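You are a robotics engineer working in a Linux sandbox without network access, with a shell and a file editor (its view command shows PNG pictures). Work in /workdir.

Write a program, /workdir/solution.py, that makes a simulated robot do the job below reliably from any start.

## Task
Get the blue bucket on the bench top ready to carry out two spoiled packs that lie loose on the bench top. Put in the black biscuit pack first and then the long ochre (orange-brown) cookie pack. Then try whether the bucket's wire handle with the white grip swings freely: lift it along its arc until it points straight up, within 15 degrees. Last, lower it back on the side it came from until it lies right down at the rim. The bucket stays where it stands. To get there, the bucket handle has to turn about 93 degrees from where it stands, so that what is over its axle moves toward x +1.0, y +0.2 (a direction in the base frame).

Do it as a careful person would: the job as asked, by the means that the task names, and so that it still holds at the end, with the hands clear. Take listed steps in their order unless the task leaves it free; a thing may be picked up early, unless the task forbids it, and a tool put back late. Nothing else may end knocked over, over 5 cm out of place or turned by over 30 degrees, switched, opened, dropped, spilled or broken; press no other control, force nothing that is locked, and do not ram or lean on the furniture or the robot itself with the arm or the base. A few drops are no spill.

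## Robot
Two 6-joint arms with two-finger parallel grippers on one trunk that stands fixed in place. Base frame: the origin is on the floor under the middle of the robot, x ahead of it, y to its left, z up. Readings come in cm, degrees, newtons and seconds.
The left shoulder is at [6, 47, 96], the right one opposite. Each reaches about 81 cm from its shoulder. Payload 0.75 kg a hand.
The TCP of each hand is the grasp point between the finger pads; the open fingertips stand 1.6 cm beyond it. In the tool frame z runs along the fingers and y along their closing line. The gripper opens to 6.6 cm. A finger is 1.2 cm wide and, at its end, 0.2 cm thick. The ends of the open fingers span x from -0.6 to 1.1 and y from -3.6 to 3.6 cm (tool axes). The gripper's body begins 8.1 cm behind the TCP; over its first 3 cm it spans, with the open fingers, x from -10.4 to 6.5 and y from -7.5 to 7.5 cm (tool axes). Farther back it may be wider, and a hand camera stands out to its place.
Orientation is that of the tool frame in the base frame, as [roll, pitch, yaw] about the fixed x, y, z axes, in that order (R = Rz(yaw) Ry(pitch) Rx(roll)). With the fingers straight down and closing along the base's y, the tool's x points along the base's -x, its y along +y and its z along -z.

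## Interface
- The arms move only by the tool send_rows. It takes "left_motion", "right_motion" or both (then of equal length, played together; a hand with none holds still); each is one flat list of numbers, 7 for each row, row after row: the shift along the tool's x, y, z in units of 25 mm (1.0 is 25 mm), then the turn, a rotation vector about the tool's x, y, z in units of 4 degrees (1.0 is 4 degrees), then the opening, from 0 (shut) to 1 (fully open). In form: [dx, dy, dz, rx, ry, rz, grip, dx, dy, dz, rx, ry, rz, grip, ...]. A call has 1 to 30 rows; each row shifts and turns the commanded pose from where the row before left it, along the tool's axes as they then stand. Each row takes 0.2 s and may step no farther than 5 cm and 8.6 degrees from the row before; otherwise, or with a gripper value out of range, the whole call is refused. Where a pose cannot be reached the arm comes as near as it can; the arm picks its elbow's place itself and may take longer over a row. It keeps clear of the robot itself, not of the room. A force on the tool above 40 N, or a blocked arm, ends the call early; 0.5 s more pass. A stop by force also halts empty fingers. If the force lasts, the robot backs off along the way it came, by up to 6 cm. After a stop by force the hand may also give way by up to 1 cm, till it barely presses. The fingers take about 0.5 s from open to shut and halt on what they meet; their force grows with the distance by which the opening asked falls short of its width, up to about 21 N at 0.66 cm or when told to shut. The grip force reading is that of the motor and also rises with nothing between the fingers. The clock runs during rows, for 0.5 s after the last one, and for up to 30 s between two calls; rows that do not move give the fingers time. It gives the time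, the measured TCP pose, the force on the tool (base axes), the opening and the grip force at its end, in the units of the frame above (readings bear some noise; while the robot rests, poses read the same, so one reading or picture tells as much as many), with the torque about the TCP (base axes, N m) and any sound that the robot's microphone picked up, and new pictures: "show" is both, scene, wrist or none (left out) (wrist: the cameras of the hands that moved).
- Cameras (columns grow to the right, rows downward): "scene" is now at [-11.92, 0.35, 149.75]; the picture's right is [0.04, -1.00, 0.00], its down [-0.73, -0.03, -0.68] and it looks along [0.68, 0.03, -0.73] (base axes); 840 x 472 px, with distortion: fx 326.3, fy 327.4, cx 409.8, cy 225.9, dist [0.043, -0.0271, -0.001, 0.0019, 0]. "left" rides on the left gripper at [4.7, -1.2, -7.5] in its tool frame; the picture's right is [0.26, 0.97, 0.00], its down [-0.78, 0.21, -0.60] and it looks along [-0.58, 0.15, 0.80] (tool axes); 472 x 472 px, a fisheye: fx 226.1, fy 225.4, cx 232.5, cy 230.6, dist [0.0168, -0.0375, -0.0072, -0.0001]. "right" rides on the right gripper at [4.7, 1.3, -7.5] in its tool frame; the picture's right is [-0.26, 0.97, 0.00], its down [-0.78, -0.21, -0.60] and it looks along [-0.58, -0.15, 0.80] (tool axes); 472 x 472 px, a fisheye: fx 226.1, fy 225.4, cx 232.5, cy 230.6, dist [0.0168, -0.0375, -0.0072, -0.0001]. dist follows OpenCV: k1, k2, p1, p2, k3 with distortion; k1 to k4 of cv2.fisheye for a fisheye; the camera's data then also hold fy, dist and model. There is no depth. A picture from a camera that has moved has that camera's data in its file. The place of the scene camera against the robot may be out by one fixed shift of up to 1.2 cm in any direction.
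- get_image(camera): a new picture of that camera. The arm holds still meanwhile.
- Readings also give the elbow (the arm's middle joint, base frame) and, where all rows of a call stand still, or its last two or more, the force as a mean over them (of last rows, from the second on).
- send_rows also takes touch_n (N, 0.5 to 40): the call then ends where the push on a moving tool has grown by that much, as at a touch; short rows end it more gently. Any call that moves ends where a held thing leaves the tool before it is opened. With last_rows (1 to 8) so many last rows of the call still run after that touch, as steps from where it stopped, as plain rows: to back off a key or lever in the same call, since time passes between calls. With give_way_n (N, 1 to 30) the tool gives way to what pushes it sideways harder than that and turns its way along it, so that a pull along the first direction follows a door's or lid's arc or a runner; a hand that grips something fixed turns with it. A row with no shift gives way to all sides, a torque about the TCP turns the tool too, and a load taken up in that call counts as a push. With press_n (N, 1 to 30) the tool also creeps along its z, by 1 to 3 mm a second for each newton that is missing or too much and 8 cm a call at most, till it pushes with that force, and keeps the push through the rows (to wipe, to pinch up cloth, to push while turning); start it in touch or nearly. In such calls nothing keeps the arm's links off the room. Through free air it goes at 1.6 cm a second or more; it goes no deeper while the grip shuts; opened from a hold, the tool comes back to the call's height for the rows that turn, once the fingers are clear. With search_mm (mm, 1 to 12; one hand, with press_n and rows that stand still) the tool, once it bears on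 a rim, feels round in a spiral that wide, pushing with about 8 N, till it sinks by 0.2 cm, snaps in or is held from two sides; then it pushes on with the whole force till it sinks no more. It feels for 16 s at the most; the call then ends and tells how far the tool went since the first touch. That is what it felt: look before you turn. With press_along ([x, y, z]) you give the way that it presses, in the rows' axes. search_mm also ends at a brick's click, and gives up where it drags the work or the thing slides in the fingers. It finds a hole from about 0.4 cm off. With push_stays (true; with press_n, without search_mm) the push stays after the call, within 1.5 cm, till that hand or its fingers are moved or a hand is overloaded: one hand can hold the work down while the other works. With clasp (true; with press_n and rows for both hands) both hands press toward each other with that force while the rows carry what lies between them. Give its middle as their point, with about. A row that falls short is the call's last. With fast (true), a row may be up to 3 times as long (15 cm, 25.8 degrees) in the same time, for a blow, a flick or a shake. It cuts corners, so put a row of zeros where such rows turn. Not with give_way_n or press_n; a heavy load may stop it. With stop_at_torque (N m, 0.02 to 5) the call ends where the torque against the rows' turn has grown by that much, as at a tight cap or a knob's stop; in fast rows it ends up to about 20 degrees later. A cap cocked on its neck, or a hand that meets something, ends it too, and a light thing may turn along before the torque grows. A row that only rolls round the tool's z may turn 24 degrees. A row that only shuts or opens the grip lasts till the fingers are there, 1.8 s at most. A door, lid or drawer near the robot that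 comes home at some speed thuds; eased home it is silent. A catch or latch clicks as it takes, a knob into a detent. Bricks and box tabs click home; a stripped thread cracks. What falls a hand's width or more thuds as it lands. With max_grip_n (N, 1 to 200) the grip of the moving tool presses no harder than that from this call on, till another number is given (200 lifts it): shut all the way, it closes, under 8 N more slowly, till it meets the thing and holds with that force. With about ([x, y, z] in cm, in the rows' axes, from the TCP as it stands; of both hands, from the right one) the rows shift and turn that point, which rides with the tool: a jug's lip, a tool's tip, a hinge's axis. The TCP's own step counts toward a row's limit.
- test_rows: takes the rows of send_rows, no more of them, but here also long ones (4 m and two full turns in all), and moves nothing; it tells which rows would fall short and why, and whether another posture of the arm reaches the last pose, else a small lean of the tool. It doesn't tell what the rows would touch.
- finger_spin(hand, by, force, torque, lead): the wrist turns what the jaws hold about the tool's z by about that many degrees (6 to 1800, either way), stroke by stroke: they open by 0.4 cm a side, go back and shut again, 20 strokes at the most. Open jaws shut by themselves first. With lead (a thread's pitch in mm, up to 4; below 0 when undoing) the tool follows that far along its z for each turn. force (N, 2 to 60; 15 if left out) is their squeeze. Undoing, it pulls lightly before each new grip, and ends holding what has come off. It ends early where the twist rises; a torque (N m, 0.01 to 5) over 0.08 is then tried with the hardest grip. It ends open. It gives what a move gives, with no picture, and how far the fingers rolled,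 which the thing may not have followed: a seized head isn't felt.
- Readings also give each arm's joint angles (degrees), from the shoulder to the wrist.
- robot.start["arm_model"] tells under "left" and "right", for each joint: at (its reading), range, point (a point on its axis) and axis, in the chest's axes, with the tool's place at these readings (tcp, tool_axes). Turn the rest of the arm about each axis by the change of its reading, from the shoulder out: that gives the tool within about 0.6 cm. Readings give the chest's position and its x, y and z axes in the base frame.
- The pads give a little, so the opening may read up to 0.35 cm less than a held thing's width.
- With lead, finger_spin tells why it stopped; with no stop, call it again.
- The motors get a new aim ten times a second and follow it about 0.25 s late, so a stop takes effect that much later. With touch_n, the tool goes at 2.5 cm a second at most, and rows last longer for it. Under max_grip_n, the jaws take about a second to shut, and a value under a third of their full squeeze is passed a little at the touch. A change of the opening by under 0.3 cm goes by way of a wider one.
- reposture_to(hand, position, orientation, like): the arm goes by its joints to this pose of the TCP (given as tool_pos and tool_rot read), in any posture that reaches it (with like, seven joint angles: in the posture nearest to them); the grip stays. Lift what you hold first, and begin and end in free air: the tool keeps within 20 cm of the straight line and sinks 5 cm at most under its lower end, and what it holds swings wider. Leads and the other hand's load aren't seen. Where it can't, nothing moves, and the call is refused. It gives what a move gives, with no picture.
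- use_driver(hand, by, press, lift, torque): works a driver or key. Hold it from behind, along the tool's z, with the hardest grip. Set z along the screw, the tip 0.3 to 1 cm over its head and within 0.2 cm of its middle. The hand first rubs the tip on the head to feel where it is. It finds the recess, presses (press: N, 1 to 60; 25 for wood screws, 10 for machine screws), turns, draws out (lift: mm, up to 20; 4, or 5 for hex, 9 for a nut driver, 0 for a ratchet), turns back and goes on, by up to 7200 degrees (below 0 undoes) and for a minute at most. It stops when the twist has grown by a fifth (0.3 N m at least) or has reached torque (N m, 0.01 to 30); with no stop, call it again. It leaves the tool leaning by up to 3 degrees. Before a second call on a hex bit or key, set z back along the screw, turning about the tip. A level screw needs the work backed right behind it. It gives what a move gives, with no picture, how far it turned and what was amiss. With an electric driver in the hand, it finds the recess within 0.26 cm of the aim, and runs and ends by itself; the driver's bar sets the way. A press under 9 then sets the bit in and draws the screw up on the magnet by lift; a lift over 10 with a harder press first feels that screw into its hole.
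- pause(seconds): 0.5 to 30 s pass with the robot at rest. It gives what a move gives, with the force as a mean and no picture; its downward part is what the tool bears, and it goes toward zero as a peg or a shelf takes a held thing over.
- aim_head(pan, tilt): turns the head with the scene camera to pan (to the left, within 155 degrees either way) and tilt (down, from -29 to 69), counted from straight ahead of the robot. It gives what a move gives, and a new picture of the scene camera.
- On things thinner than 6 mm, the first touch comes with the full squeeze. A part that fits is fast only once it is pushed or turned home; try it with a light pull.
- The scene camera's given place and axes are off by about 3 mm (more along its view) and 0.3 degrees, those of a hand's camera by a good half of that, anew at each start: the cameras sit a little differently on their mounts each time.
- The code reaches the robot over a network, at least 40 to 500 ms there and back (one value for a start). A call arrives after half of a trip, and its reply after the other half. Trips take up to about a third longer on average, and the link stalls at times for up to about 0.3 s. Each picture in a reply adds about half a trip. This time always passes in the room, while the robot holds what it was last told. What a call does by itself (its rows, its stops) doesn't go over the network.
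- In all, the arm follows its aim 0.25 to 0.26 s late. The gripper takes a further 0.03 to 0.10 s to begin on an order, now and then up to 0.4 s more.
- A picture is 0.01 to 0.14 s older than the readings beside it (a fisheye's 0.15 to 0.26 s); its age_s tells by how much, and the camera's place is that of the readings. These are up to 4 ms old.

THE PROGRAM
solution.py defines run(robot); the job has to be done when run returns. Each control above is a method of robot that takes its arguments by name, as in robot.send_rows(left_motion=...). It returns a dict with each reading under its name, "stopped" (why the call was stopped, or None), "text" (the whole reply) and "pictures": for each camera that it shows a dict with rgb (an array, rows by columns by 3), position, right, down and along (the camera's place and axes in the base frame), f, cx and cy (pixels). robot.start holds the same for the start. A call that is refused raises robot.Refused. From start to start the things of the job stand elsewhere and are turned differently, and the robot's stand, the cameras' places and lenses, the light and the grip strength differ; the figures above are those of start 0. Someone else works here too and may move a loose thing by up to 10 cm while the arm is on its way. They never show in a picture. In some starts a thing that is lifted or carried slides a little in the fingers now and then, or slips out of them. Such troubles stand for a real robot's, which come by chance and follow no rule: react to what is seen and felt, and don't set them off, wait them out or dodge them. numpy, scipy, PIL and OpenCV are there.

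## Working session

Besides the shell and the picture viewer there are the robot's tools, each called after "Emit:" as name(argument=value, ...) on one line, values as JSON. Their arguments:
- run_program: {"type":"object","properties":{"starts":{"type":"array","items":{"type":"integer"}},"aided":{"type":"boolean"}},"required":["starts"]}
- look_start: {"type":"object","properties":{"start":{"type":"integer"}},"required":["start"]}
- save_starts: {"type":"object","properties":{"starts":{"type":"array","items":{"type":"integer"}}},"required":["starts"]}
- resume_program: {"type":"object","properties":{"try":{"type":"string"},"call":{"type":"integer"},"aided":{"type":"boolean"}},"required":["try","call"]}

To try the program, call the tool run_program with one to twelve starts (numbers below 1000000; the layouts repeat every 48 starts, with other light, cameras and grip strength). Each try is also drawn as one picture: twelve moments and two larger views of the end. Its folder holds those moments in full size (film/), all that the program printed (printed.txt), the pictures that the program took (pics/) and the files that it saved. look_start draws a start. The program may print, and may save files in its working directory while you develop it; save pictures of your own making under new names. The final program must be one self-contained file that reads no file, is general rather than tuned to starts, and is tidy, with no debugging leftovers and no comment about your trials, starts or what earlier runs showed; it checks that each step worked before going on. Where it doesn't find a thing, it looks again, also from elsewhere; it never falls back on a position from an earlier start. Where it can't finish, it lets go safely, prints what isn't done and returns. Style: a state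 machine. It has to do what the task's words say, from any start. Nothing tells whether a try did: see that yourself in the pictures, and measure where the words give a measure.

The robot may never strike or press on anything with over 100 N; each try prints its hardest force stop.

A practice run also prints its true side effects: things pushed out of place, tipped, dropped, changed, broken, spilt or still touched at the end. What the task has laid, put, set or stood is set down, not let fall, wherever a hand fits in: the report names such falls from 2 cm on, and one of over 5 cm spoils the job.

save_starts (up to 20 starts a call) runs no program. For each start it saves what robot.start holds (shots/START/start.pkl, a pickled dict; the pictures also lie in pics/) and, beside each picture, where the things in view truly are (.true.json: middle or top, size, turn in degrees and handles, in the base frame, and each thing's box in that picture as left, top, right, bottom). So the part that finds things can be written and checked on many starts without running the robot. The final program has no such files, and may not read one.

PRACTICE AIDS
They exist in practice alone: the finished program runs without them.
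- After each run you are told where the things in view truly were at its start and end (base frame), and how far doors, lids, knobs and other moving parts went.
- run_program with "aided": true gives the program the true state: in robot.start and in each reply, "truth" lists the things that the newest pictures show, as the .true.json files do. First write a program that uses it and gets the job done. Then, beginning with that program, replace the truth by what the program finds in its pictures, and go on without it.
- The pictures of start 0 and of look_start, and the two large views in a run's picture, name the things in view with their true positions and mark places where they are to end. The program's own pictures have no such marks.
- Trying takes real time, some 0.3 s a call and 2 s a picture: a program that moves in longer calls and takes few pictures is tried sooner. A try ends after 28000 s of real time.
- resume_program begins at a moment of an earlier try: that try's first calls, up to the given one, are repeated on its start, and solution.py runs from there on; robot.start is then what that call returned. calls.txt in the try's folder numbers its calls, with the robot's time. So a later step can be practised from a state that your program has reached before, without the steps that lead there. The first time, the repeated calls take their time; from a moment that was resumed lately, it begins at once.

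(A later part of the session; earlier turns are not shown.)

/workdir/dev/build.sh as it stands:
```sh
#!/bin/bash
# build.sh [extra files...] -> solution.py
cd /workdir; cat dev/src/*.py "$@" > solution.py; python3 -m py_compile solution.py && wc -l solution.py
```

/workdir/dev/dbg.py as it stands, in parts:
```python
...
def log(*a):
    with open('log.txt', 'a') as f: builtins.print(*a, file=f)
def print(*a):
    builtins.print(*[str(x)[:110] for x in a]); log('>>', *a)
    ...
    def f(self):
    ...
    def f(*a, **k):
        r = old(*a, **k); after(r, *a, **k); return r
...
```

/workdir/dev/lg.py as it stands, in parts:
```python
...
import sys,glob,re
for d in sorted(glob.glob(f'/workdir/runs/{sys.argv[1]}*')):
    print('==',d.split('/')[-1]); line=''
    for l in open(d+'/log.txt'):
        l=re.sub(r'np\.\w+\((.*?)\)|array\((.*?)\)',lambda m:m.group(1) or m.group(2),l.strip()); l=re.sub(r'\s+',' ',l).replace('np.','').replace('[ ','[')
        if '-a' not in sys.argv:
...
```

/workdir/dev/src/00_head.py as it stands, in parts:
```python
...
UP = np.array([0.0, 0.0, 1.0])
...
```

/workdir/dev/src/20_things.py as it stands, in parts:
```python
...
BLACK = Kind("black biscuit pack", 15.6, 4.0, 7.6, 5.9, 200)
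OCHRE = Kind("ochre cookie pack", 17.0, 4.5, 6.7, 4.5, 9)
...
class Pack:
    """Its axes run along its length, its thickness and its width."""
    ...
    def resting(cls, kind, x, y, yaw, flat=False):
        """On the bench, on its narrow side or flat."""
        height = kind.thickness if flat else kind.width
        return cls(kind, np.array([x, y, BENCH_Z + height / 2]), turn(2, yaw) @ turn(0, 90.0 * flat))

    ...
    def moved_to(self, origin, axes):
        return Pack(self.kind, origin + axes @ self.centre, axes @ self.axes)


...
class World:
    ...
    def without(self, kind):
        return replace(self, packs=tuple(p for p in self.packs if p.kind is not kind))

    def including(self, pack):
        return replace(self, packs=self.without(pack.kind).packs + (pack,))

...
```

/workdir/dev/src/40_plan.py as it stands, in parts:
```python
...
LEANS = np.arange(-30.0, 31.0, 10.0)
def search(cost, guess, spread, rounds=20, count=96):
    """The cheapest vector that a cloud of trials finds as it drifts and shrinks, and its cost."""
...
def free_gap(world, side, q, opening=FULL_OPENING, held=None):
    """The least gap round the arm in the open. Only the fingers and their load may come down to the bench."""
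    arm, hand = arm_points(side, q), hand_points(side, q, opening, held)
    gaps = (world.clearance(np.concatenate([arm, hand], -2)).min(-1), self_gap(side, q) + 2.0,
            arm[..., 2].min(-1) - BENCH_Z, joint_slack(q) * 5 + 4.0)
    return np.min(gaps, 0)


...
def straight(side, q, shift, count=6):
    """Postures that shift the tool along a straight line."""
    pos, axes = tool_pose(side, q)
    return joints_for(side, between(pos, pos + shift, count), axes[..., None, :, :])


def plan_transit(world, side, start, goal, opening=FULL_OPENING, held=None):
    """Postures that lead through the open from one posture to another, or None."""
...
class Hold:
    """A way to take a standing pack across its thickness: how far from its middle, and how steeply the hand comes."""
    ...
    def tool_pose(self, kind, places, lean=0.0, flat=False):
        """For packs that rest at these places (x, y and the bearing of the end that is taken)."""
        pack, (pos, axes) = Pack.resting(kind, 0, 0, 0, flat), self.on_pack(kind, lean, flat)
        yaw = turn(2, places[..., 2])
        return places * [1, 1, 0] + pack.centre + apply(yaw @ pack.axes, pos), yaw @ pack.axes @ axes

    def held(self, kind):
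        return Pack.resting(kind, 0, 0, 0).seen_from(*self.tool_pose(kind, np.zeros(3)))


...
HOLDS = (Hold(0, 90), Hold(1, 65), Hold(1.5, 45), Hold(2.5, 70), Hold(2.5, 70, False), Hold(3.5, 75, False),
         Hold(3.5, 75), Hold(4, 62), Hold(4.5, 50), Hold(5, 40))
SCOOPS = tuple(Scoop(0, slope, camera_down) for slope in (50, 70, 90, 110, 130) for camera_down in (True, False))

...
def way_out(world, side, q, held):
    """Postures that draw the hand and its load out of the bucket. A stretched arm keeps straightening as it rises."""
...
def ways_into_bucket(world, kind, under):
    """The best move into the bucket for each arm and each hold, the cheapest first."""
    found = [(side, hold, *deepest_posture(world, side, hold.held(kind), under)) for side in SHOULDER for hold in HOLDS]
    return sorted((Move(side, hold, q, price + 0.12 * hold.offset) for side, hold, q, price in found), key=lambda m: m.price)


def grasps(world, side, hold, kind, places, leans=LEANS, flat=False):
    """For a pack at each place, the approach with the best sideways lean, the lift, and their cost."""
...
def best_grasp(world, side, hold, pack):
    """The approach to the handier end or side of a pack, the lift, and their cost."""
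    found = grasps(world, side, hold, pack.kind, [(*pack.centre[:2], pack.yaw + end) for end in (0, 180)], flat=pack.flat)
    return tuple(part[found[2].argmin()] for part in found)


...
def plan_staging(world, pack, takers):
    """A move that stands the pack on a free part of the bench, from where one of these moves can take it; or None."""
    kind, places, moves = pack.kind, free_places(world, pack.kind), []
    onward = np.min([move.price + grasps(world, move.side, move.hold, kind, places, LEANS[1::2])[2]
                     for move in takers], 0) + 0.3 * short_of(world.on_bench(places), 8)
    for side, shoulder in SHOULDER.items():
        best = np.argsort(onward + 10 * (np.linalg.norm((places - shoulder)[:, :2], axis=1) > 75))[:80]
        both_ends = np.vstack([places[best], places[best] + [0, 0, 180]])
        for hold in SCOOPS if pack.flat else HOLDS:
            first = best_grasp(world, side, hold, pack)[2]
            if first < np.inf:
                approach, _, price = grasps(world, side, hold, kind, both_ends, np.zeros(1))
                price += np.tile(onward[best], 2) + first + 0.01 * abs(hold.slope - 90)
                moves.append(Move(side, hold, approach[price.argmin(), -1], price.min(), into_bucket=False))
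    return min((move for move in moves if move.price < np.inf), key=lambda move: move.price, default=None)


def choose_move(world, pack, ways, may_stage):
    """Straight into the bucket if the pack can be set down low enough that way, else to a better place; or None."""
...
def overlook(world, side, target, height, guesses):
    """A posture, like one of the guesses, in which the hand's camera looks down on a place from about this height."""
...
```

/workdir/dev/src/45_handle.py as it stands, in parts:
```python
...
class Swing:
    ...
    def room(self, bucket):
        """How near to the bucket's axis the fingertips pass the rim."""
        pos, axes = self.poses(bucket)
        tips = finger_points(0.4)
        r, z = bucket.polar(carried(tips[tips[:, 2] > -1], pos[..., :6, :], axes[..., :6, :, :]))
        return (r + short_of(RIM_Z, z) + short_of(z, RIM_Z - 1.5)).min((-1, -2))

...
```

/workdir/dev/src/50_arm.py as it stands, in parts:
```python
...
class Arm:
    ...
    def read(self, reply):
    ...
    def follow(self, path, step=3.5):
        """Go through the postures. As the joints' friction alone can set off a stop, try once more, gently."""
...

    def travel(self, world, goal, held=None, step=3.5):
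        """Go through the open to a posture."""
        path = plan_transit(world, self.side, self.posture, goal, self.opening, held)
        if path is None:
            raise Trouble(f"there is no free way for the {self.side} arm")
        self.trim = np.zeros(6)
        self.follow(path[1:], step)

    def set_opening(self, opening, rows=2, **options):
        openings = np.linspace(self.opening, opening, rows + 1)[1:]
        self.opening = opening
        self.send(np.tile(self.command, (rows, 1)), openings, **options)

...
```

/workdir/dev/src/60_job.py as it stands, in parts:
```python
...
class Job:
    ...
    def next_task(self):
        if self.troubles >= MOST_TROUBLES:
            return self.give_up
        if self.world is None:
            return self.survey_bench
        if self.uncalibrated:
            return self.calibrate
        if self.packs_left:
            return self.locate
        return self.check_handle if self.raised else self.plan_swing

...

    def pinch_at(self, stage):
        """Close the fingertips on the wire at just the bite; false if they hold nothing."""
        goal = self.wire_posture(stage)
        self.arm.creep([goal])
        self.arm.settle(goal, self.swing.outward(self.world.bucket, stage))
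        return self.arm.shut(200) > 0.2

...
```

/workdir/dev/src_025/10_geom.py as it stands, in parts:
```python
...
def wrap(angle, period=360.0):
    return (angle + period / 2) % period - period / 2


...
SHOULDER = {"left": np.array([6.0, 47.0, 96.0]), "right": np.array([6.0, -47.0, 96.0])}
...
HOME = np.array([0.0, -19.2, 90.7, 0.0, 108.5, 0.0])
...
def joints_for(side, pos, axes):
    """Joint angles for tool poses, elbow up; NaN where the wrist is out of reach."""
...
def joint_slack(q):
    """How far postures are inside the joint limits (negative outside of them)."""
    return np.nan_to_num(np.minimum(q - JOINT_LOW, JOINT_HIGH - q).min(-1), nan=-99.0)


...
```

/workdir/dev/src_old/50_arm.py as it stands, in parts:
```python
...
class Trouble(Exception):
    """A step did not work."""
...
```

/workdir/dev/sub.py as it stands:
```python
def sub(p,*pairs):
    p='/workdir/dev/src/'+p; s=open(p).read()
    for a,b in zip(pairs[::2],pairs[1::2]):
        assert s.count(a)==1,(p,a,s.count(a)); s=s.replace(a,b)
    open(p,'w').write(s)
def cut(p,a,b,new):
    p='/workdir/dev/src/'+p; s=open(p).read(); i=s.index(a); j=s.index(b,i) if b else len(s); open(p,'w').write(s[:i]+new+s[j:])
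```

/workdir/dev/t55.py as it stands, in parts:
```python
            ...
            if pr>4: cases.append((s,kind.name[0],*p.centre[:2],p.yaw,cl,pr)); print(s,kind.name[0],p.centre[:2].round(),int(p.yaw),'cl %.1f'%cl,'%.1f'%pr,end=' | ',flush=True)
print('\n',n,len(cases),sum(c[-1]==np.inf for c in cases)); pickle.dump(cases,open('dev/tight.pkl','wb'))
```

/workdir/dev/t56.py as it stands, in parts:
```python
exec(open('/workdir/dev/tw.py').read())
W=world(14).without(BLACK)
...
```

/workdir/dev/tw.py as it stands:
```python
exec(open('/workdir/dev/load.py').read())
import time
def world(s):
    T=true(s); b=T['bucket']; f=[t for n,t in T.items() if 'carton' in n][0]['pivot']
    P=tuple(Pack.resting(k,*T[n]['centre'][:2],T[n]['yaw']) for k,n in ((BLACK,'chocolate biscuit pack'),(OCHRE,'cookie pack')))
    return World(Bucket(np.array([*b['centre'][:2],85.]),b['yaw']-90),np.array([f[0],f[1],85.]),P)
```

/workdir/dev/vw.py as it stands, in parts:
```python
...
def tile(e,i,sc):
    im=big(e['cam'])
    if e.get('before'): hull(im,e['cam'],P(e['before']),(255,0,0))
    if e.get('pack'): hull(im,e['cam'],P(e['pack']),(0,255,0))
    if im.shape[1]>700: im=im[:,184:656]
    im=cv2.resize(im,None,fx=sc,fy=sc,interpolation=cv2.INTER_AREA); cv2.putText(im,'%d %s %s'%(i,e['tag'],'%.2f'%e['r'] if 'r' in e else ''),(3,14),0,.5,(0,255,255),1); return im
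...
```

```bash
cd /workdir && cat > dev/t57.py <<'EOF'
exec(open('/workdir/dev/tw.py').read())
import pickle
cases=[c for c in pickle.load(open('dev/tight.pkl','rb')) if c[-1]>6]+[(14,'b',50.6,-22.4,117,0,0),(14,'b',52,-20,117,0,0)]
for s,k,x,y,yaw,cl,pr in cases:
    kind=BLACK if k=='b' else OCHRE; W=world(s).without(kind).without(BLACK); res={}
    for side in SHOULDER:
      for off in (0,2,4,5.5):
        for slope in (20,35,50,65,80,90,105,120,135):
          for cam in (True,False):
            h=Hold(off,slope,cam); pl=np.repeat(np.array([[[x,y,yaw]],[[x,y,yaw+180]]],float),7,1)
            pos,axes=h.tool_pose(kind,pl,LEANS); pos=pos.reshape(-1,3); axes=axes.reshape(-1,3,3)
            q=joints_for(side,pos[:,None]-np.array([0,2.5,5,7,9])[:,None]*axes[:,None,:,2],axes[:,None])
            ok=joint_slack(q)>=0; g=np.full(ok.shape,-9.); 
            if ok.any(): g[ok]=free_gap(W,side,q[ok])
            g=np.minimum.accumulate(g,1)
            for n,j in (('final',0),('5',2),('9',4)):
                i=g[:,j].argmax()
                if g[i,j]>res.get(n,(-99,))[0]: res[n]=(round(float(g[i,j]),1),side[0],off,slope,cam,int(LEANS[i%7]))
    print(s,k,round(x),round(y),'cl %.1f'%cl,res)
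EOF
time OMP_NUM_THREADS=1 python3 dev/t57.py
```

```text
4 b 51 -22 cl 1.6 {'final': (2.3, 'r', 4, 105, True, 30), '5': (2.2, 'r', 5.5, 105, True, 30), '9': (1.6, 'r', 4, 105, True, 30)}
4 b 47 -19 cl 2.7 {'final': (3.0, 'r', 5.5, 90, True, 30), '5': (2.9, 'r', 5.5, 90, True, 30), '9': (2.2, 'r', 4, 90, True, 30)}
10 b 63 -30 cl 0.9 {'final': (2.7, 'r', 4, 90, False, -30), '5': (2.2, 'r', 4, 90, True, -30), '9': (1.9, 'r', 4, 90, True, -30)}
18 b 56 -9 cl 2.0 {'final': (1.9, 'r', 5.5, 135, False, 30), '5': (1.1, 'r', 5.5, 120, True, 30), '9': (1.1, 'r', 2, 90, False, -30)}
18 b 49 -5 cl 0.8 {'final': (2.6, 'r', 5.5, 90, True, 20), '5': (2.4, 'r', 4, 90, True, 30), '9': (2.4, 'r', 4, 90, True, 30)}
19 b 53 -14 cl 3.0 {'final': (1.5, 'r', 5.5, 65, True, -30), '5': (1.5, 'r', 5.5, 65, True, -30), '9': (1.5, 'r', 5.5, 65, True, -30)}
19 b 50 -12 cl 0.7 {'final': (0.6, 'r', 5.5, 65, True, -30), '5': (0.6, 'r', 5.5, 65, True, -30), '9': (0.6, 'r', 5.5, 65, True, -30)}
23 b 42 -8 cl 2.0 {'final': (3.5, 'r', 5.5, 65, True, 30), '5': (2.7, 'r', 5.5, 90, True, 30), '9': (2.7, 'r', 5.5, 90, True, 30)}
24 b 57 -33 cl 4.3 {'final': (3.3, 'r', 5.5, 90, True, 30), '5': (3.1, 'r', 5.5, 50, True, 30), '9': (2.7, 'r', 5.5, 50, True, 30)}
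25 b 56 -24 cl 2.2 {'final': (2.6, 'r', 2, 105, False, 30), '5': (2.5, 'r', 5.5, 105, True, 30), '9': (1.3, 'r', 2, 90, True, 30)}
26 b 58 -13 cl 3.1 {'final': (2.0, 'r', 4, 105, True, 30), '5': (1.9, 'r', 5.5, 120, True, 30), '9': (1.9, 'r', 5.5, 120, True, 30)}
27 b 36 -10 cl 0.7 {'final': (0.8, 'r', 5.5, 20, True, 30), '5': (0.8, 'r', 5.5, 20, True, 30), '9': (0.8, 'r', 5.5, 20, True, 30)}
30 o 54 41 cl 0.6 {'final': (0.7, 'l', 0, 135, True, 30), '5': (0.7, 'l', 0, 135, True, 30), '9': (0.7, 'l', 0, 135, True, 30)}
30 o 54 34 cl 0.7 {'final': (0.6, 'l', 0, 50, False, -30), '5': (0.6, 'l', 0, 50, False, -30), '9': (0.6, 'l', 0, 50, False, -30)}
14 b 51 -22 cl 0.0 {'final': (4.2, 'r', 2, 90, True, -30), '5': (2.7, 'r', 0, 80, True, -30), '9': (1.6, 'r', 0, 80, True, -30)}
14 b 52 -20 cl 0.0 {'final': (2.7, 'r', 4, 105, True, -30), '5': (2.3, 'r', 4, 105, True, -30), '9': (1.2, 'r', 2, 105, False, 30)}
real	0m9.593s
user	0m9.527s
sys	0m0.056s
```

```bash
cd /workdir && python3 - <<'EOF'
exec(open('/workdir/dev/sub.py').read())
sub('40_plan.py','''SCOOPS = tuple(''','''# More ways to take a pack that is only to be stood elsewhere, for where there is little room.
SPARE_HOLDS = tuple(Hold(offset, slope, camera_down) for offset in (1, 3, 5) for slope in (25, 50, 68, 85, 100, 118)
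                    for camera_down in (True, False))
SCOOPS = tuple(''',
'''        for hold in SCOOPS if pack.flat else HOLDS:
            first = best_grasp(world, side, hold, pack)[2]
            if first < np.inf:
                approach, _, price = grasps(world, side, hold, kind, both_ends, np.zeros(1))
                price += np.tile(onward[best], 2) + first + 0.01 * abs(hold.slope - 90)
''','''        firsts = [(best_grasp(world, side, hold, pack)[2] + 0.01 * abs(hold.slope - 90) + 0.1 * hold.offset, hold)
                  for hold in (SCOOPS if pack.flat else HOLDS + SPARE_HOLDS)]
        for first, hold in sorted(firsts, key=lambda f: f[0])[:12]:
            if first < np.inf:
                approach, _, price = grasps(world, side, hold, kind, both_ends, np.zeros(1))
                price += np.tile(onward[best], 2) + first
''')
EOF
dev/build.sh; cat > dev/t58.py <<'EOF'
exec(open('/workdir/dev/tw.py').read())
import pickle
cases=[(14,'b',50.6,-22.4,117,0,0),(14,'b',52,-20,117,0,0)]+[c for c in pickle.load(open('dev/tight.pkl','rb')) if c[-1]>6]
WAYS={}
for s,k,x,y,yaw,cl,pr in cases[int(sys.argv[1])::2]:
    kind=BLACK if k=='b' else OCHRE; W=world(s).without(kind).without(BLACK); p=Pack.resting(kind,x,y,yaw); t=time.time()
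    if (s,k) not in WAYS: WAYS[s,k]=ways_into_bucket(W,kind,None)
    t=time.time(); m=choose_move(W,p,WAYS[s,k],True); o=[s,k,round(x),round(y),'%ds'%(time.time()-t)]
    if m:
        ap,li,g=best_grasp(W,m.side,m.hold,p); over=ap[0]+[0,-12,0,0,0,0]; Wp=W.including(p)
        q=overlook(Wp,m.side,p.centre,22,[over,np.append(over[:5],wrap(over[5]+180))]); held=m.hold.held(kind)
        end=way_out(W,m.side,m.goal,held)[-1] if m.into_bucket else straight(m.side,m.goal,5*UP)[-1]
        legs=[plan_transit(Wp,m.side,HOME,q),plan_transit(Wp,m.side,q,ap[0]),plan_transit(W,m.side,li[-1],end,0,held),plan_transit(Wp,m.side,ap[0],HOME)]
        o+=[m.side[0],m.hold.offset,m.hold.slope,m.hold.camera_down,m.into_bucket,'price %.1f grasp %.1f'%(m.price,g),'gap %.1f lift %.1f'%(free_gap(W,m.side,ap).min(),free_gap(W,m.side,li[-1],0,held)),'legs',[l is not None for l in legs],'to',held.moved_to(*tool_pose(m.side,m.goal)).centre[:2].round()]
    print(*o,flush=True)
EOF
export OMP_NUM_THREADS=1; (timeout 560 python3 dev/t58.py 0 > /tmp/a.txt &  timeout 560 python3 dev/t58.py 1 > /tmp/b.txt; wait); cat /tmp/a.txt /tmp/b.txt | cut -c1-220
```

```text
1874 solution.py
14 b 51 -22 29s r 1 85 True False price 9.9 grasp 5.7 gap 1.3 lift 0.8 legs [True, True, True, True] to [ 35. -40.]
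4 b 51 -22 13s r 5 118 True False price 17.5 grasp 10.3 gap 0.6 lift -0.3 legs [True, True, True, True] to [ 31. -17.]
10 b 63 -30 35s r 3 85 False False price 14.1 grasp 10.0 gap 1.8 lift -1.4 legs [True, False, True, True] to [ 40. -34.]
18 b 49 -5 27s r 5 85 True False price 15.1 grasp 9.4 gap 0.7 lift -1.1 legs [True, True, True, True] to [30. -3.]
19 b 50 -12 12s
24 b 57 -33 18s r 1 25 True False price 10.1 grasp 3.6 gap 1.4 lift 1.6 legs [True, True, True, True] to [ 52. -41.]
26 b 58 -13 8s r 5 118 True False price 14.5 grasp 7.6 gap 1.9 lift 0.9 legs [True, True, True, True] to [ 39. -20.]
30 o 54 41 28s l 0 90 True True price 4.7 grasp 8.8 gap 0.3 lift 1.2 legs [True, True, True, True] to [43. 11.]
14 b 52 -20 29s
4 b 47 -19 15s r 5 85 True False price 19.3 grasp 12.4 gap 0.4 lift 0.8 legs [True, True, True, True] to [31.  4.]
18 b 56 -9 15s r 1 100 True False price 13.7 grasp 8.3 gap 1.0 lift 0.5 legs [True, False, True, True] to [30. -3.]
19 b 53 -14 17s
23 b 42 -8 26s r 3.5 75 False True price 6.1 grasp 8.0 gap 1.2 lift 0.0 legs [True, True, True, True] to [39.  5.]
25 b 56 -24 27s r 5 100 True False price 12.4 grasp 7.0 gap 1.1 lift 1.0 legs [True, True, True, True] to [ 37. -35.]
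27 b 36 -10 19s
30 o 54 34 24s l 0 90 True True price 4.7 grasp 8.8 gap 0.3 lift 1.2 legs [True, True, True, True] to [43. 11.]
```

```bash
cd /workdir && python3 - <<'EOF'
exec(open('/workdir/dev/sub.py').read())
cut('50_arm.py','    def travel(','    def set_opening','''    def travel(self, world, goal, held=None, step=3.5):
        """Go through the open to a posture, by way of the resting posture if there is no nearer way."""
        for stops in ([self.posture, goal], [self.posture, HOME, goal]):
            legs = [plan_transit(world, self.side, a, b, self.opening, held) for a, b in zip(stops, stops[1:])]
            if all(leg is not None for leg in legs):
                self.trim = np.zeros(6)
                return self.follow(np.vstack([leg[1:] for leg in legs]), step)
        raise Trouble(f"there is no free way for the {self.side} arm")

''')
EOF
dev/build.sh dev/dbg.py
```

```text
1928 solution.py
```

Emit:
run_program(starts=[62,63,66,68,72,73], aided=true)

```text
start 62: the program ran to its end; ended at 384 s after 167 calls; force stops 0; side effects: none; picture: runs/036_start62/film.png
truly, at the start (base frame, cm): chocolate biscuit pack middle [40.8, -27.3, 88.7], turned -60.0 degrees; bucket middle [37.8, -1.5, 98.2], turned 84.0 degrees; cookie pack middle [40.3, 35.0, 88.3], turned 132.0 degrees; stock carton left flap middle [53.8, -37.0, 108.6], turned to 52.3 degrees (shut -90.0, open 60.0); clear key middle [64.0, 49.5, 93.3], slid to -0.0 (shut 0.0, open 0.3); print key middle [64.0, 54.5, 93.3], slid to -0.0 (shut 0.0, open 0.3); checked cloth middle [58.5, 29.4, 86.9], its own corners [[55.6, 28.6, 85.1], [61.9, 22.8, 85.3], [52.6, 27.1, 85.2], [56.0, 42.9, 85.5]], 17% lying open
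truly, at the end (base frame, cm): chocolate biscuit pack middle [38.5, -4.8, 89.1]; bucket middle [37.0, -2.9, 98.2], turned 85.0 degrees; bucket handle middle [50.2, -3.9, 108.8], turned to 93.0 degrees (shut 93.0, open -93.0); stock carton left flap middle [53.8, -37.0, 108.6], turned to 52.3 degrees (shut -90.0, open 60.0); clear key middle [64.0, 49.5, 93.3], slid to -0.0 (shut 0.0, open 0.3); print key middle [64.0, 54.5, 93.3], slid to -0.0 (shut 0.0, open 0.3); checked cloth middle [58.5, 29.4, 86.9], its own corners [[55.6, 28.6, 85.1], [61.9, 22.8, 85.3], [52.6, 27.1, 85.2], [56.0, 42.9, 85.5]], 17% lying open
truly, parts that move: stock carton left flap turns from -90 (shut) to 60 (open) degrees: 52.3 at the start, 52.3 to 52.3 on the way, 52.3 at the end; clear key slides from 0 (shut) to 3 (open) mm: -0 at the start, -0 to -0 on the way, -0 at the end; print key slides from 0 (shut) to 3 (open) mm: -0 at the start, -0 to -0 on the way, -0 at the end; bucket handle turns from 93 (shut) to -93 (open) degrees: 93 at the start, 5.5 to 93 on the way, 93 at the end; stock carton back flap turns from -90 (shut) to 60 (open) degrees: 38.2 at the start, 38.2 to 38.2 on the way, 38.2 at the end; stock carton front flap turns from -90 (shut) to 60 (open) degrees: 55.4 at the start, 55.4 to 55.4 on the way, 55.4 at the end; station power switch turns from -12 (shut) to 12 (open) degrees: 12 at the start, 12 to 12 on the way, 12 at the end; label roll lid turns from 0 (shut) to 93 (open) degrees: -0 at the start, -0 to -0 on the way, -0 at the end
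The black biscuit pack is in the bucket.
The ochre cookie pack is in the bucket.
The handle swings up freely.
The handle lies at the rim again. All is done.

start 63: the program ran to its end; ended at 461 s after 206 calls; force stops 0; side effects: none; picture: runs/036_start63/film.png
truly, at the start (base frame, cm): chocolate biscuit pack middle [42.7, -28.2, 88.7], turned 121.0 degrees; bucket middle [53.9, 6.2, 98.2], turned 114.0 degrees; cookie pack middle [44.1, 39.5, 88.3], turned 77.0 degrees; bucket handle middle [66.0, 11.7, 108.8], turned to 93.0 degrees (shut 93.0, open -93.0); stock carton left flap middle [53.8, -32.0, 108.6], turned to 52.3 degrees (shut -90.0, open 60.0); clear key middle [64.0, 54.5, 93.3], slid to -0.0 (shut 0.0, open 0.3); checked cloth middle [58.5, 34.4, 86.9], its own corners [[55.6, 33.6, 85.1], [61.9, 27.8, 85.3], [52.6, 32.1, 85.2], [56.0, 47.9, 85.5]], 17% lying open; print key middle [64.0, 59.5, 93.3], slid to -0.0 (shut 0.0, open 0.3); cookie pack middle [63.9, -73.3, 109.2], turned -93.0 degrees
truly, at the end (base frame, cm): bucket middle [54.3, 6.5, 98.2], turned 117.0 degrees; cookie pack middle [57.7, 2.6, 92.2]; bucket handle middle [66.1, 12.5, 108.8], turned to 93.0 degrees (shut 93.0, open -93.0); stock carton left flap middle [53.8, -32.0, 108.6], turned to 52.3 degrees (shut -90.0, open 60.0); clear key middle [64.0, 54.5, 93.3], slid to -0.0 (shut 0.0, open 0.3); print key middle [64.0, 59.5, 93.3], slid to -0.0 (shut 0.0, open 0.3); checked cloth middle [58.5, 34.4, 86.9], its own corners [[55.6, 33.6, 85.1], [61.9, 27.8, 85.3], [52.6, 32.1, 85.2], [56.0, 47.9, 85.5]], 17% lying open; cookie pack middle [63.9, -73.3, 109.2], turned -93.0 degrees
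truly, parts that move: bucket handle turns from 93 (shut) to -93 (open) degrees: 93 at the start, 4.1 to 93 on the way, 93 at the end; stock carton left flap turns from -90 (shut) to 60 (open) degrees: 52.3 at the start, 52.3 to 52.3 on the way, 52.3 at the end; clear key slides from 0 (shut) to 3 (open) mm: -0 at the start, -0 to -0 on the way, -0 at the end; print key slides from 0 (shut) to 3 (open) mm: -0 at the start, -0 to -0 on the way, -0 at the end; stock carton back flap turns from -90 (shut) to 60 (open) degrees: 38.2 at the start, 38.2 to 38.2 on the way, 38.2 at the end; stock carton front flap turns from -90 (shut) to 60 (open) degrees: 55.4 at the start, 55.4 to 55.4 on the way, 55.4 at the end; station power switch turns from -12 (shut) to 12 (open) degrees: 12 at the start, 12 to 12 on the way, 12 at the end; label roll lid turns from 0 (shut) to 93 (open) degrees: -0 at the start, -0 to -0 on the way, -0 at the end
The black biscuit pack is in the bucket.
The ochre cookie pack is in the bucket.
The handle swings up freely.
The handle lies at the rim again. All is done.

start 66: the program ran to its end; ended at 404 s after 173 calls; force stops 0; side effects: none; picture: runs/036_start66/film.png
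truly, at the start (base frame, cm): chocolate biscuit pack middle [47.8, -13.4, 88.7], turned -50.0 degrees; bucket middle [53.7, 9.8, 98.2], turned -2.0 degrees; cookie pack middle [40.8, 33.2, 88.3], turned -155.0 degrees; bucket handle middle [53.3, -3.5, 108.8], turned to 93.0 degrees (shut 93.0, open -93.0); stock carton left flap middle [53.8, -32.0, 108.6], turned to 52.3 degrees (shut -90.0, open 60.0); clear key middle [64.0, 54.5, 93.3], slid to -0.0 (shut 0.0, open 0.3); checked cloth middle [58.5, 34.4, 86.9], its own corners [[55.6, 33.6, 85.1], [61.9, 27.8, 85.3], [52.6, 32.1, 85.2], [56.0, 47.9, 85.5]], 17% lying open; print key middle [64.0, 59.5, 93.3], slid to -0.0 (shut 0.0, open 0.3); cookie pack middle [63.9, -73.3, 109.2], turned -93.0 degrees
truly, at the end (base frame, cm): bucket middle [53.6, 9.9, 98.2], turned -2.0 degrees; bucket handle middle [53.0, -3.3, 108.8], turned to 93.0 degrees (shut 93.0, open -93.0); stock carton left flap middle [53.8, -32.0, 108.6], turned to 52.3 degrees (shut -90.0, open 60.0); clear key middle [64.0, 54.5, 93.3], slid to -0.0 (shut 0.0, open 0.3); print key middle [64.0, 59.5, 93.3], slid to -0.0 (shut 0.0, open 0.3); checked cloth middle [58.5, 34.4, 86.9], its own corners [[55.6, 33.6, 85.1], [61.9, 27.8, 85.3], [52.6, 32.1, 85.2], [56.0, 47.9, 85.5]], 17% lying open; cookie pack middle [63.9, -73.3, 109.2], turned -93.0 degrees
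truly, parts that move: bucket handle turns from 93 (shut) to -93 (open) degrees: 93 at the start, 5.5 to 93 on the way, 93 at the end; stock carton left flap turns from -90 (shut) to 60 (open) degrees: 52.3 at the start, 52.3 to 52.3 on the way, 52.3 at the end; clear key slides from 0 (shut) to 3 (open) mm: -0 at the start, -0 to -0 on the way, -0 at the end; print key slides from 0 (shut) to 3 (open) mm: -0 at the start, -0 to -0 on the way, -0 at the end; stock carton back flap turns from -90 (shut) to 60 (open) degrees: 38.2 at the start, 38.2 to 38.2 on the way, 38.2 at the end; station power switch turns from -12 (shut) to 12 (open) degrees: 12 at the start, 12 to 12 on the way, 12 at the end; label roll lid turns from 0 (shut) to 93 (open) degrees: -0 at the start, -0 to -0 on the way, -0 at the end; spray bottle trigger turns from 0 (shut) to 20 (open) degrees: -0 at the start, -0 to -0 on the way, -0 at the end
The black biscuit pack is in the bucket.
The ochre cookie pack is in the bucket.
The handle swings up freely.
The handle lies at the rim again. All is done.

start 68: the program ran to its end; ended at 446 s after 179 calls; force stops 0; side effects: none; picture: runs/036_start68/film.png
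truly, at the start (base frame, cm): chocolate biscuit pack middle [25.8, -34.0, 88.7], turned 96.0 degrees; bucket middle [47.4, -2.0, 98.2], turned -92.0 degrees; cookie pack middle [44.1, 25.7, 88.3], turned -57.0 degrees; bucket handle middle [34.1, -1.5, 108.8], turned to 93.0 degrees (shut 93.0, open -93.0); stock carton left flap middle [53.8, -42.0, 108.6], turned to 52.3 degrees (shut -90.0, open 60.0); clear key middle [64.0, 44.5, 93.3], slid to -0.0 (shut 0.0, open 0.3); print key middle [64.0, 49.5, 93.3], slid to -0.0 (shut 0.0, open 0.3)
truly, at the end (base frame, cm): chocolate biscuit pack middle [47.4, -2.3, 89.1]; bucket middle [47.4, -2.1, 98.2], turned -92.0 degrees; cookie pack middle [49.7, -2.7, 95.7]; bucket handle middle [34.2, -1.6, 108.8], turned to 93.0 degrees (shut 93.0, open -93.0); stock carton left flap middle [53.8, -42.0, 108.6], turned to 52.3 degrees (shut -90.0, open 60.0); print key middle [64.0, 49.5, 93.3], slid to -0.0 (shut 0.0, open 0.3); clear key middle [64.0, 44.5, 93.3], slid to -0.0 (shut 0.0, open 0.3)
truly, parts that move: bucket handle turns from 93 (shut) to -93 (open) degrees: 93 at the start, 5.2 to 93 on the way, 93 at the end; stock carton left flap turns from -90 (shut) to 60 (open) degrees: 52.3 at the start, 52.3 to 52.3 on the way, 52.3 at the end; clear key slides from 0 (shut) to 3 (open) mm: -0 at the start, -0 to -0 on the way, -0 at the end; print key slides from 0 (shut) to 3 (open) mm: -0 at the start, -0 to -0 on the way, -0 at the end; stock carton back flap turns from -90 (shut) to 60 (open) degrees: 38.2 at the start, 38.2 to 38.2 on the way, 38.2 at the end; station power switch turns from -12 (shut) to 12 (open) degrees: 12 at the start, 12 to 12 on the way, 12 at the end; label roll lid turns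 from 0 (shut) to 93 (open) degrees: -0 at the start, -0 to -0 on the way, -0 at the end; spray bottle trigger turns from 0 (shut) to 20 (open) degrees: -0 at the start, -0 to -0 on the way, -0 at the end
Trouble in grasp: the black biscuit pack is not between the fingers
The black biscuit pack is in the bucket.
The ochre cookie pack is in the bucket.
The handle swings up freely.
The handle lies at the rim again. All is done.

start 72: the program ran to its end; ended at 407 s after 163 calls; force stops 0; side effects: none; picture: runs/036_start72/film.png
truly, at the start (base frame, cm): chocolate biscuit pack middle [47.7, -29.7, 88.7], turned 81.0 degrees; bucket middle [47.5, -1.0, 98.2], turned 116.0 degrees; cookie pack middle [50.0, 38.8, 88.3], turned 108.0 degrees; bucket handle middle [59.4, 4.8, 108.8], turned to 93.0 degrees (shut 93.0, open -93.0); stock carton left flap middle [58.8, -37.0, 108.6], turned to 52.3 degrees (shut -90.0, open 60.0)
truly, at the end (base frame, cm): bucket middle [47.6, -1.2, 98.2], turned 118.0 degrees; cookie pack middle [48.7, -2.2, 95.7]; bucket handle middle [59.3, 5.0, 108.8], turned to 93.0 degrees (shut 93.0, open -93.0); stock carton left flap middle [58.8, -37.0, 108.6], turned to 52.3 degrees (shut -90.0, open 60.0)
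truly, parts that move: bucket handle turns from 93 (shut) to -93 (open) degrees: 93 at the start, 4.6 to 93 on the way, 93 at the end; stock carton left flap turns from -90 (shut) to 60 (open) degrees: 52.3 at the start, 52.3 to 52.3 on the way, 52.3 at the end; clear key slides from 0 (shut) to 3 (open) mm: -0 at the start, -0 to -0 on the way, -0 at the end; stock carton back flap turns from -90 (shut) to 60 (open) degrees: 38.2 at the start, 38.2 to 38.2 on the way, 38.2 at the end; stock carton front flap turns from -90 (shut) to 60 (open) degrees: 55.4 at the start, 55.4 to 55.4 on the way, 55.4 at the end; print key slides from 0 (shut) to 3 (open) mm: -0 at the start, -0 to -0 on the way, -0 at the end; station power switch turns from -12 (shut) to 12 (open) degrees: 12 at the start, 12 to 12 on the way, 12 at the end; label roll lid turns from 0 (shut) to 93 (open) degrees: -0 at the start, -0 to -0 on the way, -0 at the end
The black biscuit pack is in the bucket.
The ochre cookie pack is in the bucket.
The handle swings up freely.
Trouble in lower_handle: the wire slipped off over the rim
The handle lies at the rim again. All is done.

start 73: the program ran to its end; ended at 493 s after 193 calls; force stops 0; side effects: none; picture: runs/036_start73/film.png
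truly, at the start (base frame, cm): chocolate biscuit pack middle [48.7, -29.8, 88.7], turned 129.0 degrees; bucket middle [48.0, -5.3, 98.2], turned -90.0 degrees; cookie pack middle [39.3, 29.0, 88.3], turned -58.0 degrees; bucket handle middle [34.7, -5.3, 108.8], turned to 93.0 degrees (shut 93.0, open -93.0); stock carton left flap middle [58.8, -47.0, 108.6], turned to 52.3 degrees (shut -90.0, open 60.0)
truly, at the end (base frame, cm): bucket middle [48.6, -7.4, 98.2], turned -95.0 degrees; cookie pack middle [51.6, -2.2, 95.5]; bucket handle middle [35.4, -6.4, 108.8], turned to 93.0 degrees (shut 93.0, open -93.0); stock carton left flap middle [58.8, -47.0, 108.6], turned to 52.3 degrees (shut -90.0, open 60.0)
truly, parts that move: bucket handle turns from 93 (shut) to -93 (open) degrees: 93 at the start, 5.1 to 93 on the way, 93 at the end; stock carton left flap turns from -90 (shut) to 60 (open) degrees: 52.3 at the start, 52.3 to 52.3 on the way, 52.3 at the end; print key slides from 0 (shut) to 3 (open) mm: -0 at the start, -0 to -0 on the way, -0 at the end; stock carton back flap turns from -90 (shut) to 60 (open) degrees: 38.2 at the start, 38.2 to 38.2 on the way, 38.2 at the end; clear key slides from 0 (shut) to 3 (open) mm: -0 at the start, -0 to -0 on the way, -0 at the end; station power switch turns from -12 (shut) to 12 (open) degrees: 12 at the start, 12 to 12 on the way, 12 at the end
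The black biscuit pack is in the bucket.
The ochre cookie pack is in the bucket.
The handle swings up freely.
The handle lies at the rim again. All is done.
```

```bash
cd /workdir; cat > dev/lg2.py <<'EOF'
# lg2.py runprefix : bucket position after each phase, release errors, handle events
import sys,glob,re
for d in sorted(glob.glob(f'/workdir/runs/{sys.argv[1]}*')):
    o=[d.split('/')[-1][4:]]
    for l in open(d+'/log.txt'):
        l=re.sub(r'\s+',' ',re.sub(r'np\.\w+\((.*?)\)|array\((.*?)\)',lambda m:m.group(1) or m.group(2),l.strip())).replace('[ ','[')
        if l.startswith('choose') and 'Hold' in l: m=re.search(r"'(\w)\w+', \w+\(offset=([\d.]+), slope=(\d+).*\), ([\d.]+), (\w)",l); o.append('%s(%s,%s)%s%s'%m.groups())
        if l.startswith('release'): m=re.search(r'err (\[.*?\]) w ([\d.]+)',l); e=[float(x) for x in m.group(1)[1:-1].split()]; o.append('err%.1f,z%.1f'%((e[0]**2+e[1]**2)**.5,e[2]))
        if l.startswith('TRUE'):
            t=l.split()[1]; b=re.search(r"'bucket', \(\[([-\d.]+), ([-\d.]+)",l); z=re.findall(r"'(c[ho])\w+', \(\[[-\d.]+, [-\d.]+, ([\d.]+)",l)
            o.append(t[0]+':'+'/'.join(x[1] for x in z)+(' B%s,%s'%b.groups() if b else ''))
        if l.startswith('plan_swing'): m=re.search(r"'(\w)\w+', (-?1), (\[.*?\])",l); o.append('SW '+' '.join(m.groups()) if m else 'SW none')
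        if l.startswith('pinch_at') or l.startswith('stage') or l.startswith('STOP') or 'Trouble' in l or l.startswith('sound'): o.append(l.replace('pinch_at','P').replace('True','T').replace('bite ','').replace('Trouble in ','')[:70])
    print(' | '.join(o))
EOF
python3 dev/lg2.py 035; python3 dev/lg2.py 036
```

```text
start48 | l(5,40)5.3T | err0.1,z-0.2 | h:92.1/88.3 B44.2,7.9 | i:89.1/88.3 B44.2,7.9 | l(4,62)3.7T | err0.4,z0.7 | h:89.0/92.3 B44.2,7.9 | i:89.1/92.6 B44.2,7.9 | SW l 1 [-30., -2., 1., 1.] | P 0 T 0.36 out -0.00 | P 5 T 0.36 out 0.09 | stage 4 tilt [0.1 -0.3] err 0.6 w 0.34 0.36
start52 | r(5,40)5.8T | err0.1,z-0.5 | h:91.6/88.3 B56.0,-5.8 | i:89.1/88.3 B56.0,-5.8 | r(5,40)5.8T | err0.6,z0.0 | h:89.2/95.1 B56.0,-5.8 | i:89.3/94.6 B56.1,-5.5 | SW r -1 [45., 40., 1., 1.] | P 0 T 0.36 out -0.04 | stage 4 tilt [3.1 1.2] err 0.4 w 0.35 0.36 | P 0 T 0.21 out 0.08 | P 5 T 0.21 out -0.01
start54 | r(5,40)5.7T | err0.1,z-0.1 | h:91.4/88.3 B48.6,1.0 | i:87.6/88.3 B48.6,1.0 | l(3.5,75)5.2T | err0.3,z-0.3 | h:87.6/92.8 B48.3,1.3 | i:87.6/92.0 B48.2,1.3 | SW l -1 [31., 14., 3., 3.] | P 0 T 0.36 out -0.03 | stage 4 tilt [2.1 -0.9] err 0.5 w 0.34 0.36 | stage 5 tilt [5.4 -2.3] err 0.1 w 0.34 0.36 | P 0 T 0.21 out 0.05 | P 5 T 0.21 out 0.10
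start55 | r(4.5,50)5.3T | err0.2,z-0.3 | h:91.6/88.3 B49.4,-2.4 | i:89.1/88.3 B49.4,-2.4 | l(3.5,75)6.3T | err0.1,z-0.1 | h:89.1/94.8 B49.4,-2.4 | i:89.2/95.5 B49.0,-2.0 | SW l -1 [35., 11., 2., 15.] | P 0 T 0.36 out -0.01 | stage 3 tilt [2.5 -1.4] err 0.6 w 0.34 0.36 | stage 4 tilt [5.7 -2.9] err 0.1 w 0.34 0.36 | P 0 T 0.21 out 0.06 | stage 4 tilt [1.6 -0.9] err 0.6 w 0.34 0.21 | stage 5 tilt [5.8 -2.8] err 0.1 w 0.34 0.21 | P 0 T 0.06 out 0.17 | P 5 T 0.06 out 0.04
start57 | r(4.5,50)5.3T | >> grasp: the black biscuit pack is not between the fingers | r(4.5,50)5.3T | err0.2,z-0.2 | h:91.8/88.3 B51.9,-5.7 | i:89.1/88.3 B51.9,-5.7 | l(0,90)5.6F | err0.1,z-0.2 | h:89.1/88.3 B51.9,-5.7 | r(4.5,50)5.3T | err0.5,z0.6 | h:89.1/95.1 B51.9,-5.7 | i:89.1/95.0 B52.6,-6.1 | SW l 1 [38., 33., -8., -4.] | P 0 False 0.36 out -0.08 | P 0 T 0.53 out -0.15 | stage 4 tilt [0.6 1.5] err 0.1 w 0.3 0.53 | P 5 T 0.53 out 0.15
start62 | r(0,90)4.2T | >> grasp: the black biscuit pack is not between the fingers | r(0,90)4.2T | >> choose: no arm can get at the black biscuit pack | r(0,90)4.2T | >> choose: no arm can get at the black biscuit pack | r(0,90)4.2T | >> choose: no arm can get at the black biscuit pack | >> choose: no arm can get at the black biscuit pack | r(0,90)4.2T | >> choose: no arm can get at the black biscuit pack | >> choose: no arm can get at the black biscuit pack | r(0,90)4.2T | >> choose: no arm can get at the black biscuit pack | r(0,90)4.2T | >> choose: no arm can get at the black biscuit pack | r(0,90)4.2T | >> choose: no arm can get at the black biscuit pack | r(0,90)4.2T | >> choose: no arm can get at the black biscuit pack | >> choose: no arm can get at the black biscuit pack
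start62 | r(0,90)4.2T | err0.2,z-0.0 | h:90.9/88.3 B37.2,-3.1 | i:89.1/88.3 B37.2,-3.1 | l(3.5,75)4.5T | err0.5,z1.3 | h:89.1/94.4 B37.2,-3.1 | i:89.1/90.3 B37.1,-2.9 | SW l -1 [41., 35., -1., -1.] | P 0 T 0.36 out 0.00 | P 5 T 0.36 out 0.03
start63 | r(1,118)6.4F | err0.1,z-0.1 | h:89.1/88.3 B53.9,6.2 | l(4.5,50)5.6T | err0.2,z-0.2 | h:91.8/88.3 B53.9,6.2 | i:89.1/88.3 B53.9,6.2 | l(4.5,50)6.1T | err0.2,z0.3 | h:89.1/95.7 B53.9,6.2 | i:88.6/92.3 B54.4,6.4 | SW l 1 [40., 36., -7., -7.] | P 0 T 0.36 out 0.06 | P 5 T 0.36 out -0.02
start66 | l(5,40)5.4T | err0.1,z-0.0 | h:92.3/88.3 B53.7,9.8 | i:89.1/88.3 B53.7,9.8 | l(3.5,75)4.9T | err0.5,z1.1 | h:89.1/93.7 B53.7,9.8 | i:89.1/92.6 B53.7,9.8 | SW l 1 [-41., -35., -1., -1.] | P 0 T 0.36 out -0.02 | P 5 T 0.36 out 0.06
start68 | r(4.5,50)5.1T | >> grasp: the black biscuit pack is not between the fingers | r(4.5,50)5.1T | err0.4,z0.0 | h:91.6/88.3 B47.4,-2.0 | i:89.1/88.3 B47.4,-2.0 | l(5,40)5.6T | STOP [-10. 6. 134. -84. 35. 123.] stopped in row 1 (left hand): the he | err0.4,z1.1 | h:89.1/95.3 B47.4,-2.0 | i:89.1/95.6 B47.4,-2.0 | SW r 1 [36., 23., -9., -9.] | P 0 T 0.36 out -0.07 | P 5 T 0.36 out 0.15
start72 | r(4.5,50)5.2T | err0.2,z-0.2 | h:91.6/88.3 B47.5,-1.0 | i:89.1/88.3 B47.5,-1.0 | l(5,40)5.1T | err0.3,z0.8 | h:89.1/95.0 B47.5,-1.0 | i:89.1/95.6 B47.8,-1.2 | SW l -1 [32., 22., -0., -0.] | P 0 T 0.36 out 0.05 | P 5 False 0.36 out -0.08 | >> lower_handle: the wire slipped off over the rim
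start73 | r(0,90)5.4T | err0.1,z-0.1 | h:92.2/88.3 B47.3,-5.8 | i:89.1/88.3 B47.2,-5.9 | l(0,90)4.7F | err0.2,z0.0 | h:89.1/88.6 B47.2,-5.9 | r(4.5,50)4.4T | err0.7,z0.8 | h:89.1/94.4 B47.2,-5.9 | i:89.1/95.6 B48.6,-7.3 | SW r 1 [34., 21., -9., -10.] | P 0 T 0.36 out -0.14 | P 5 T 0.36 out 0.09
```

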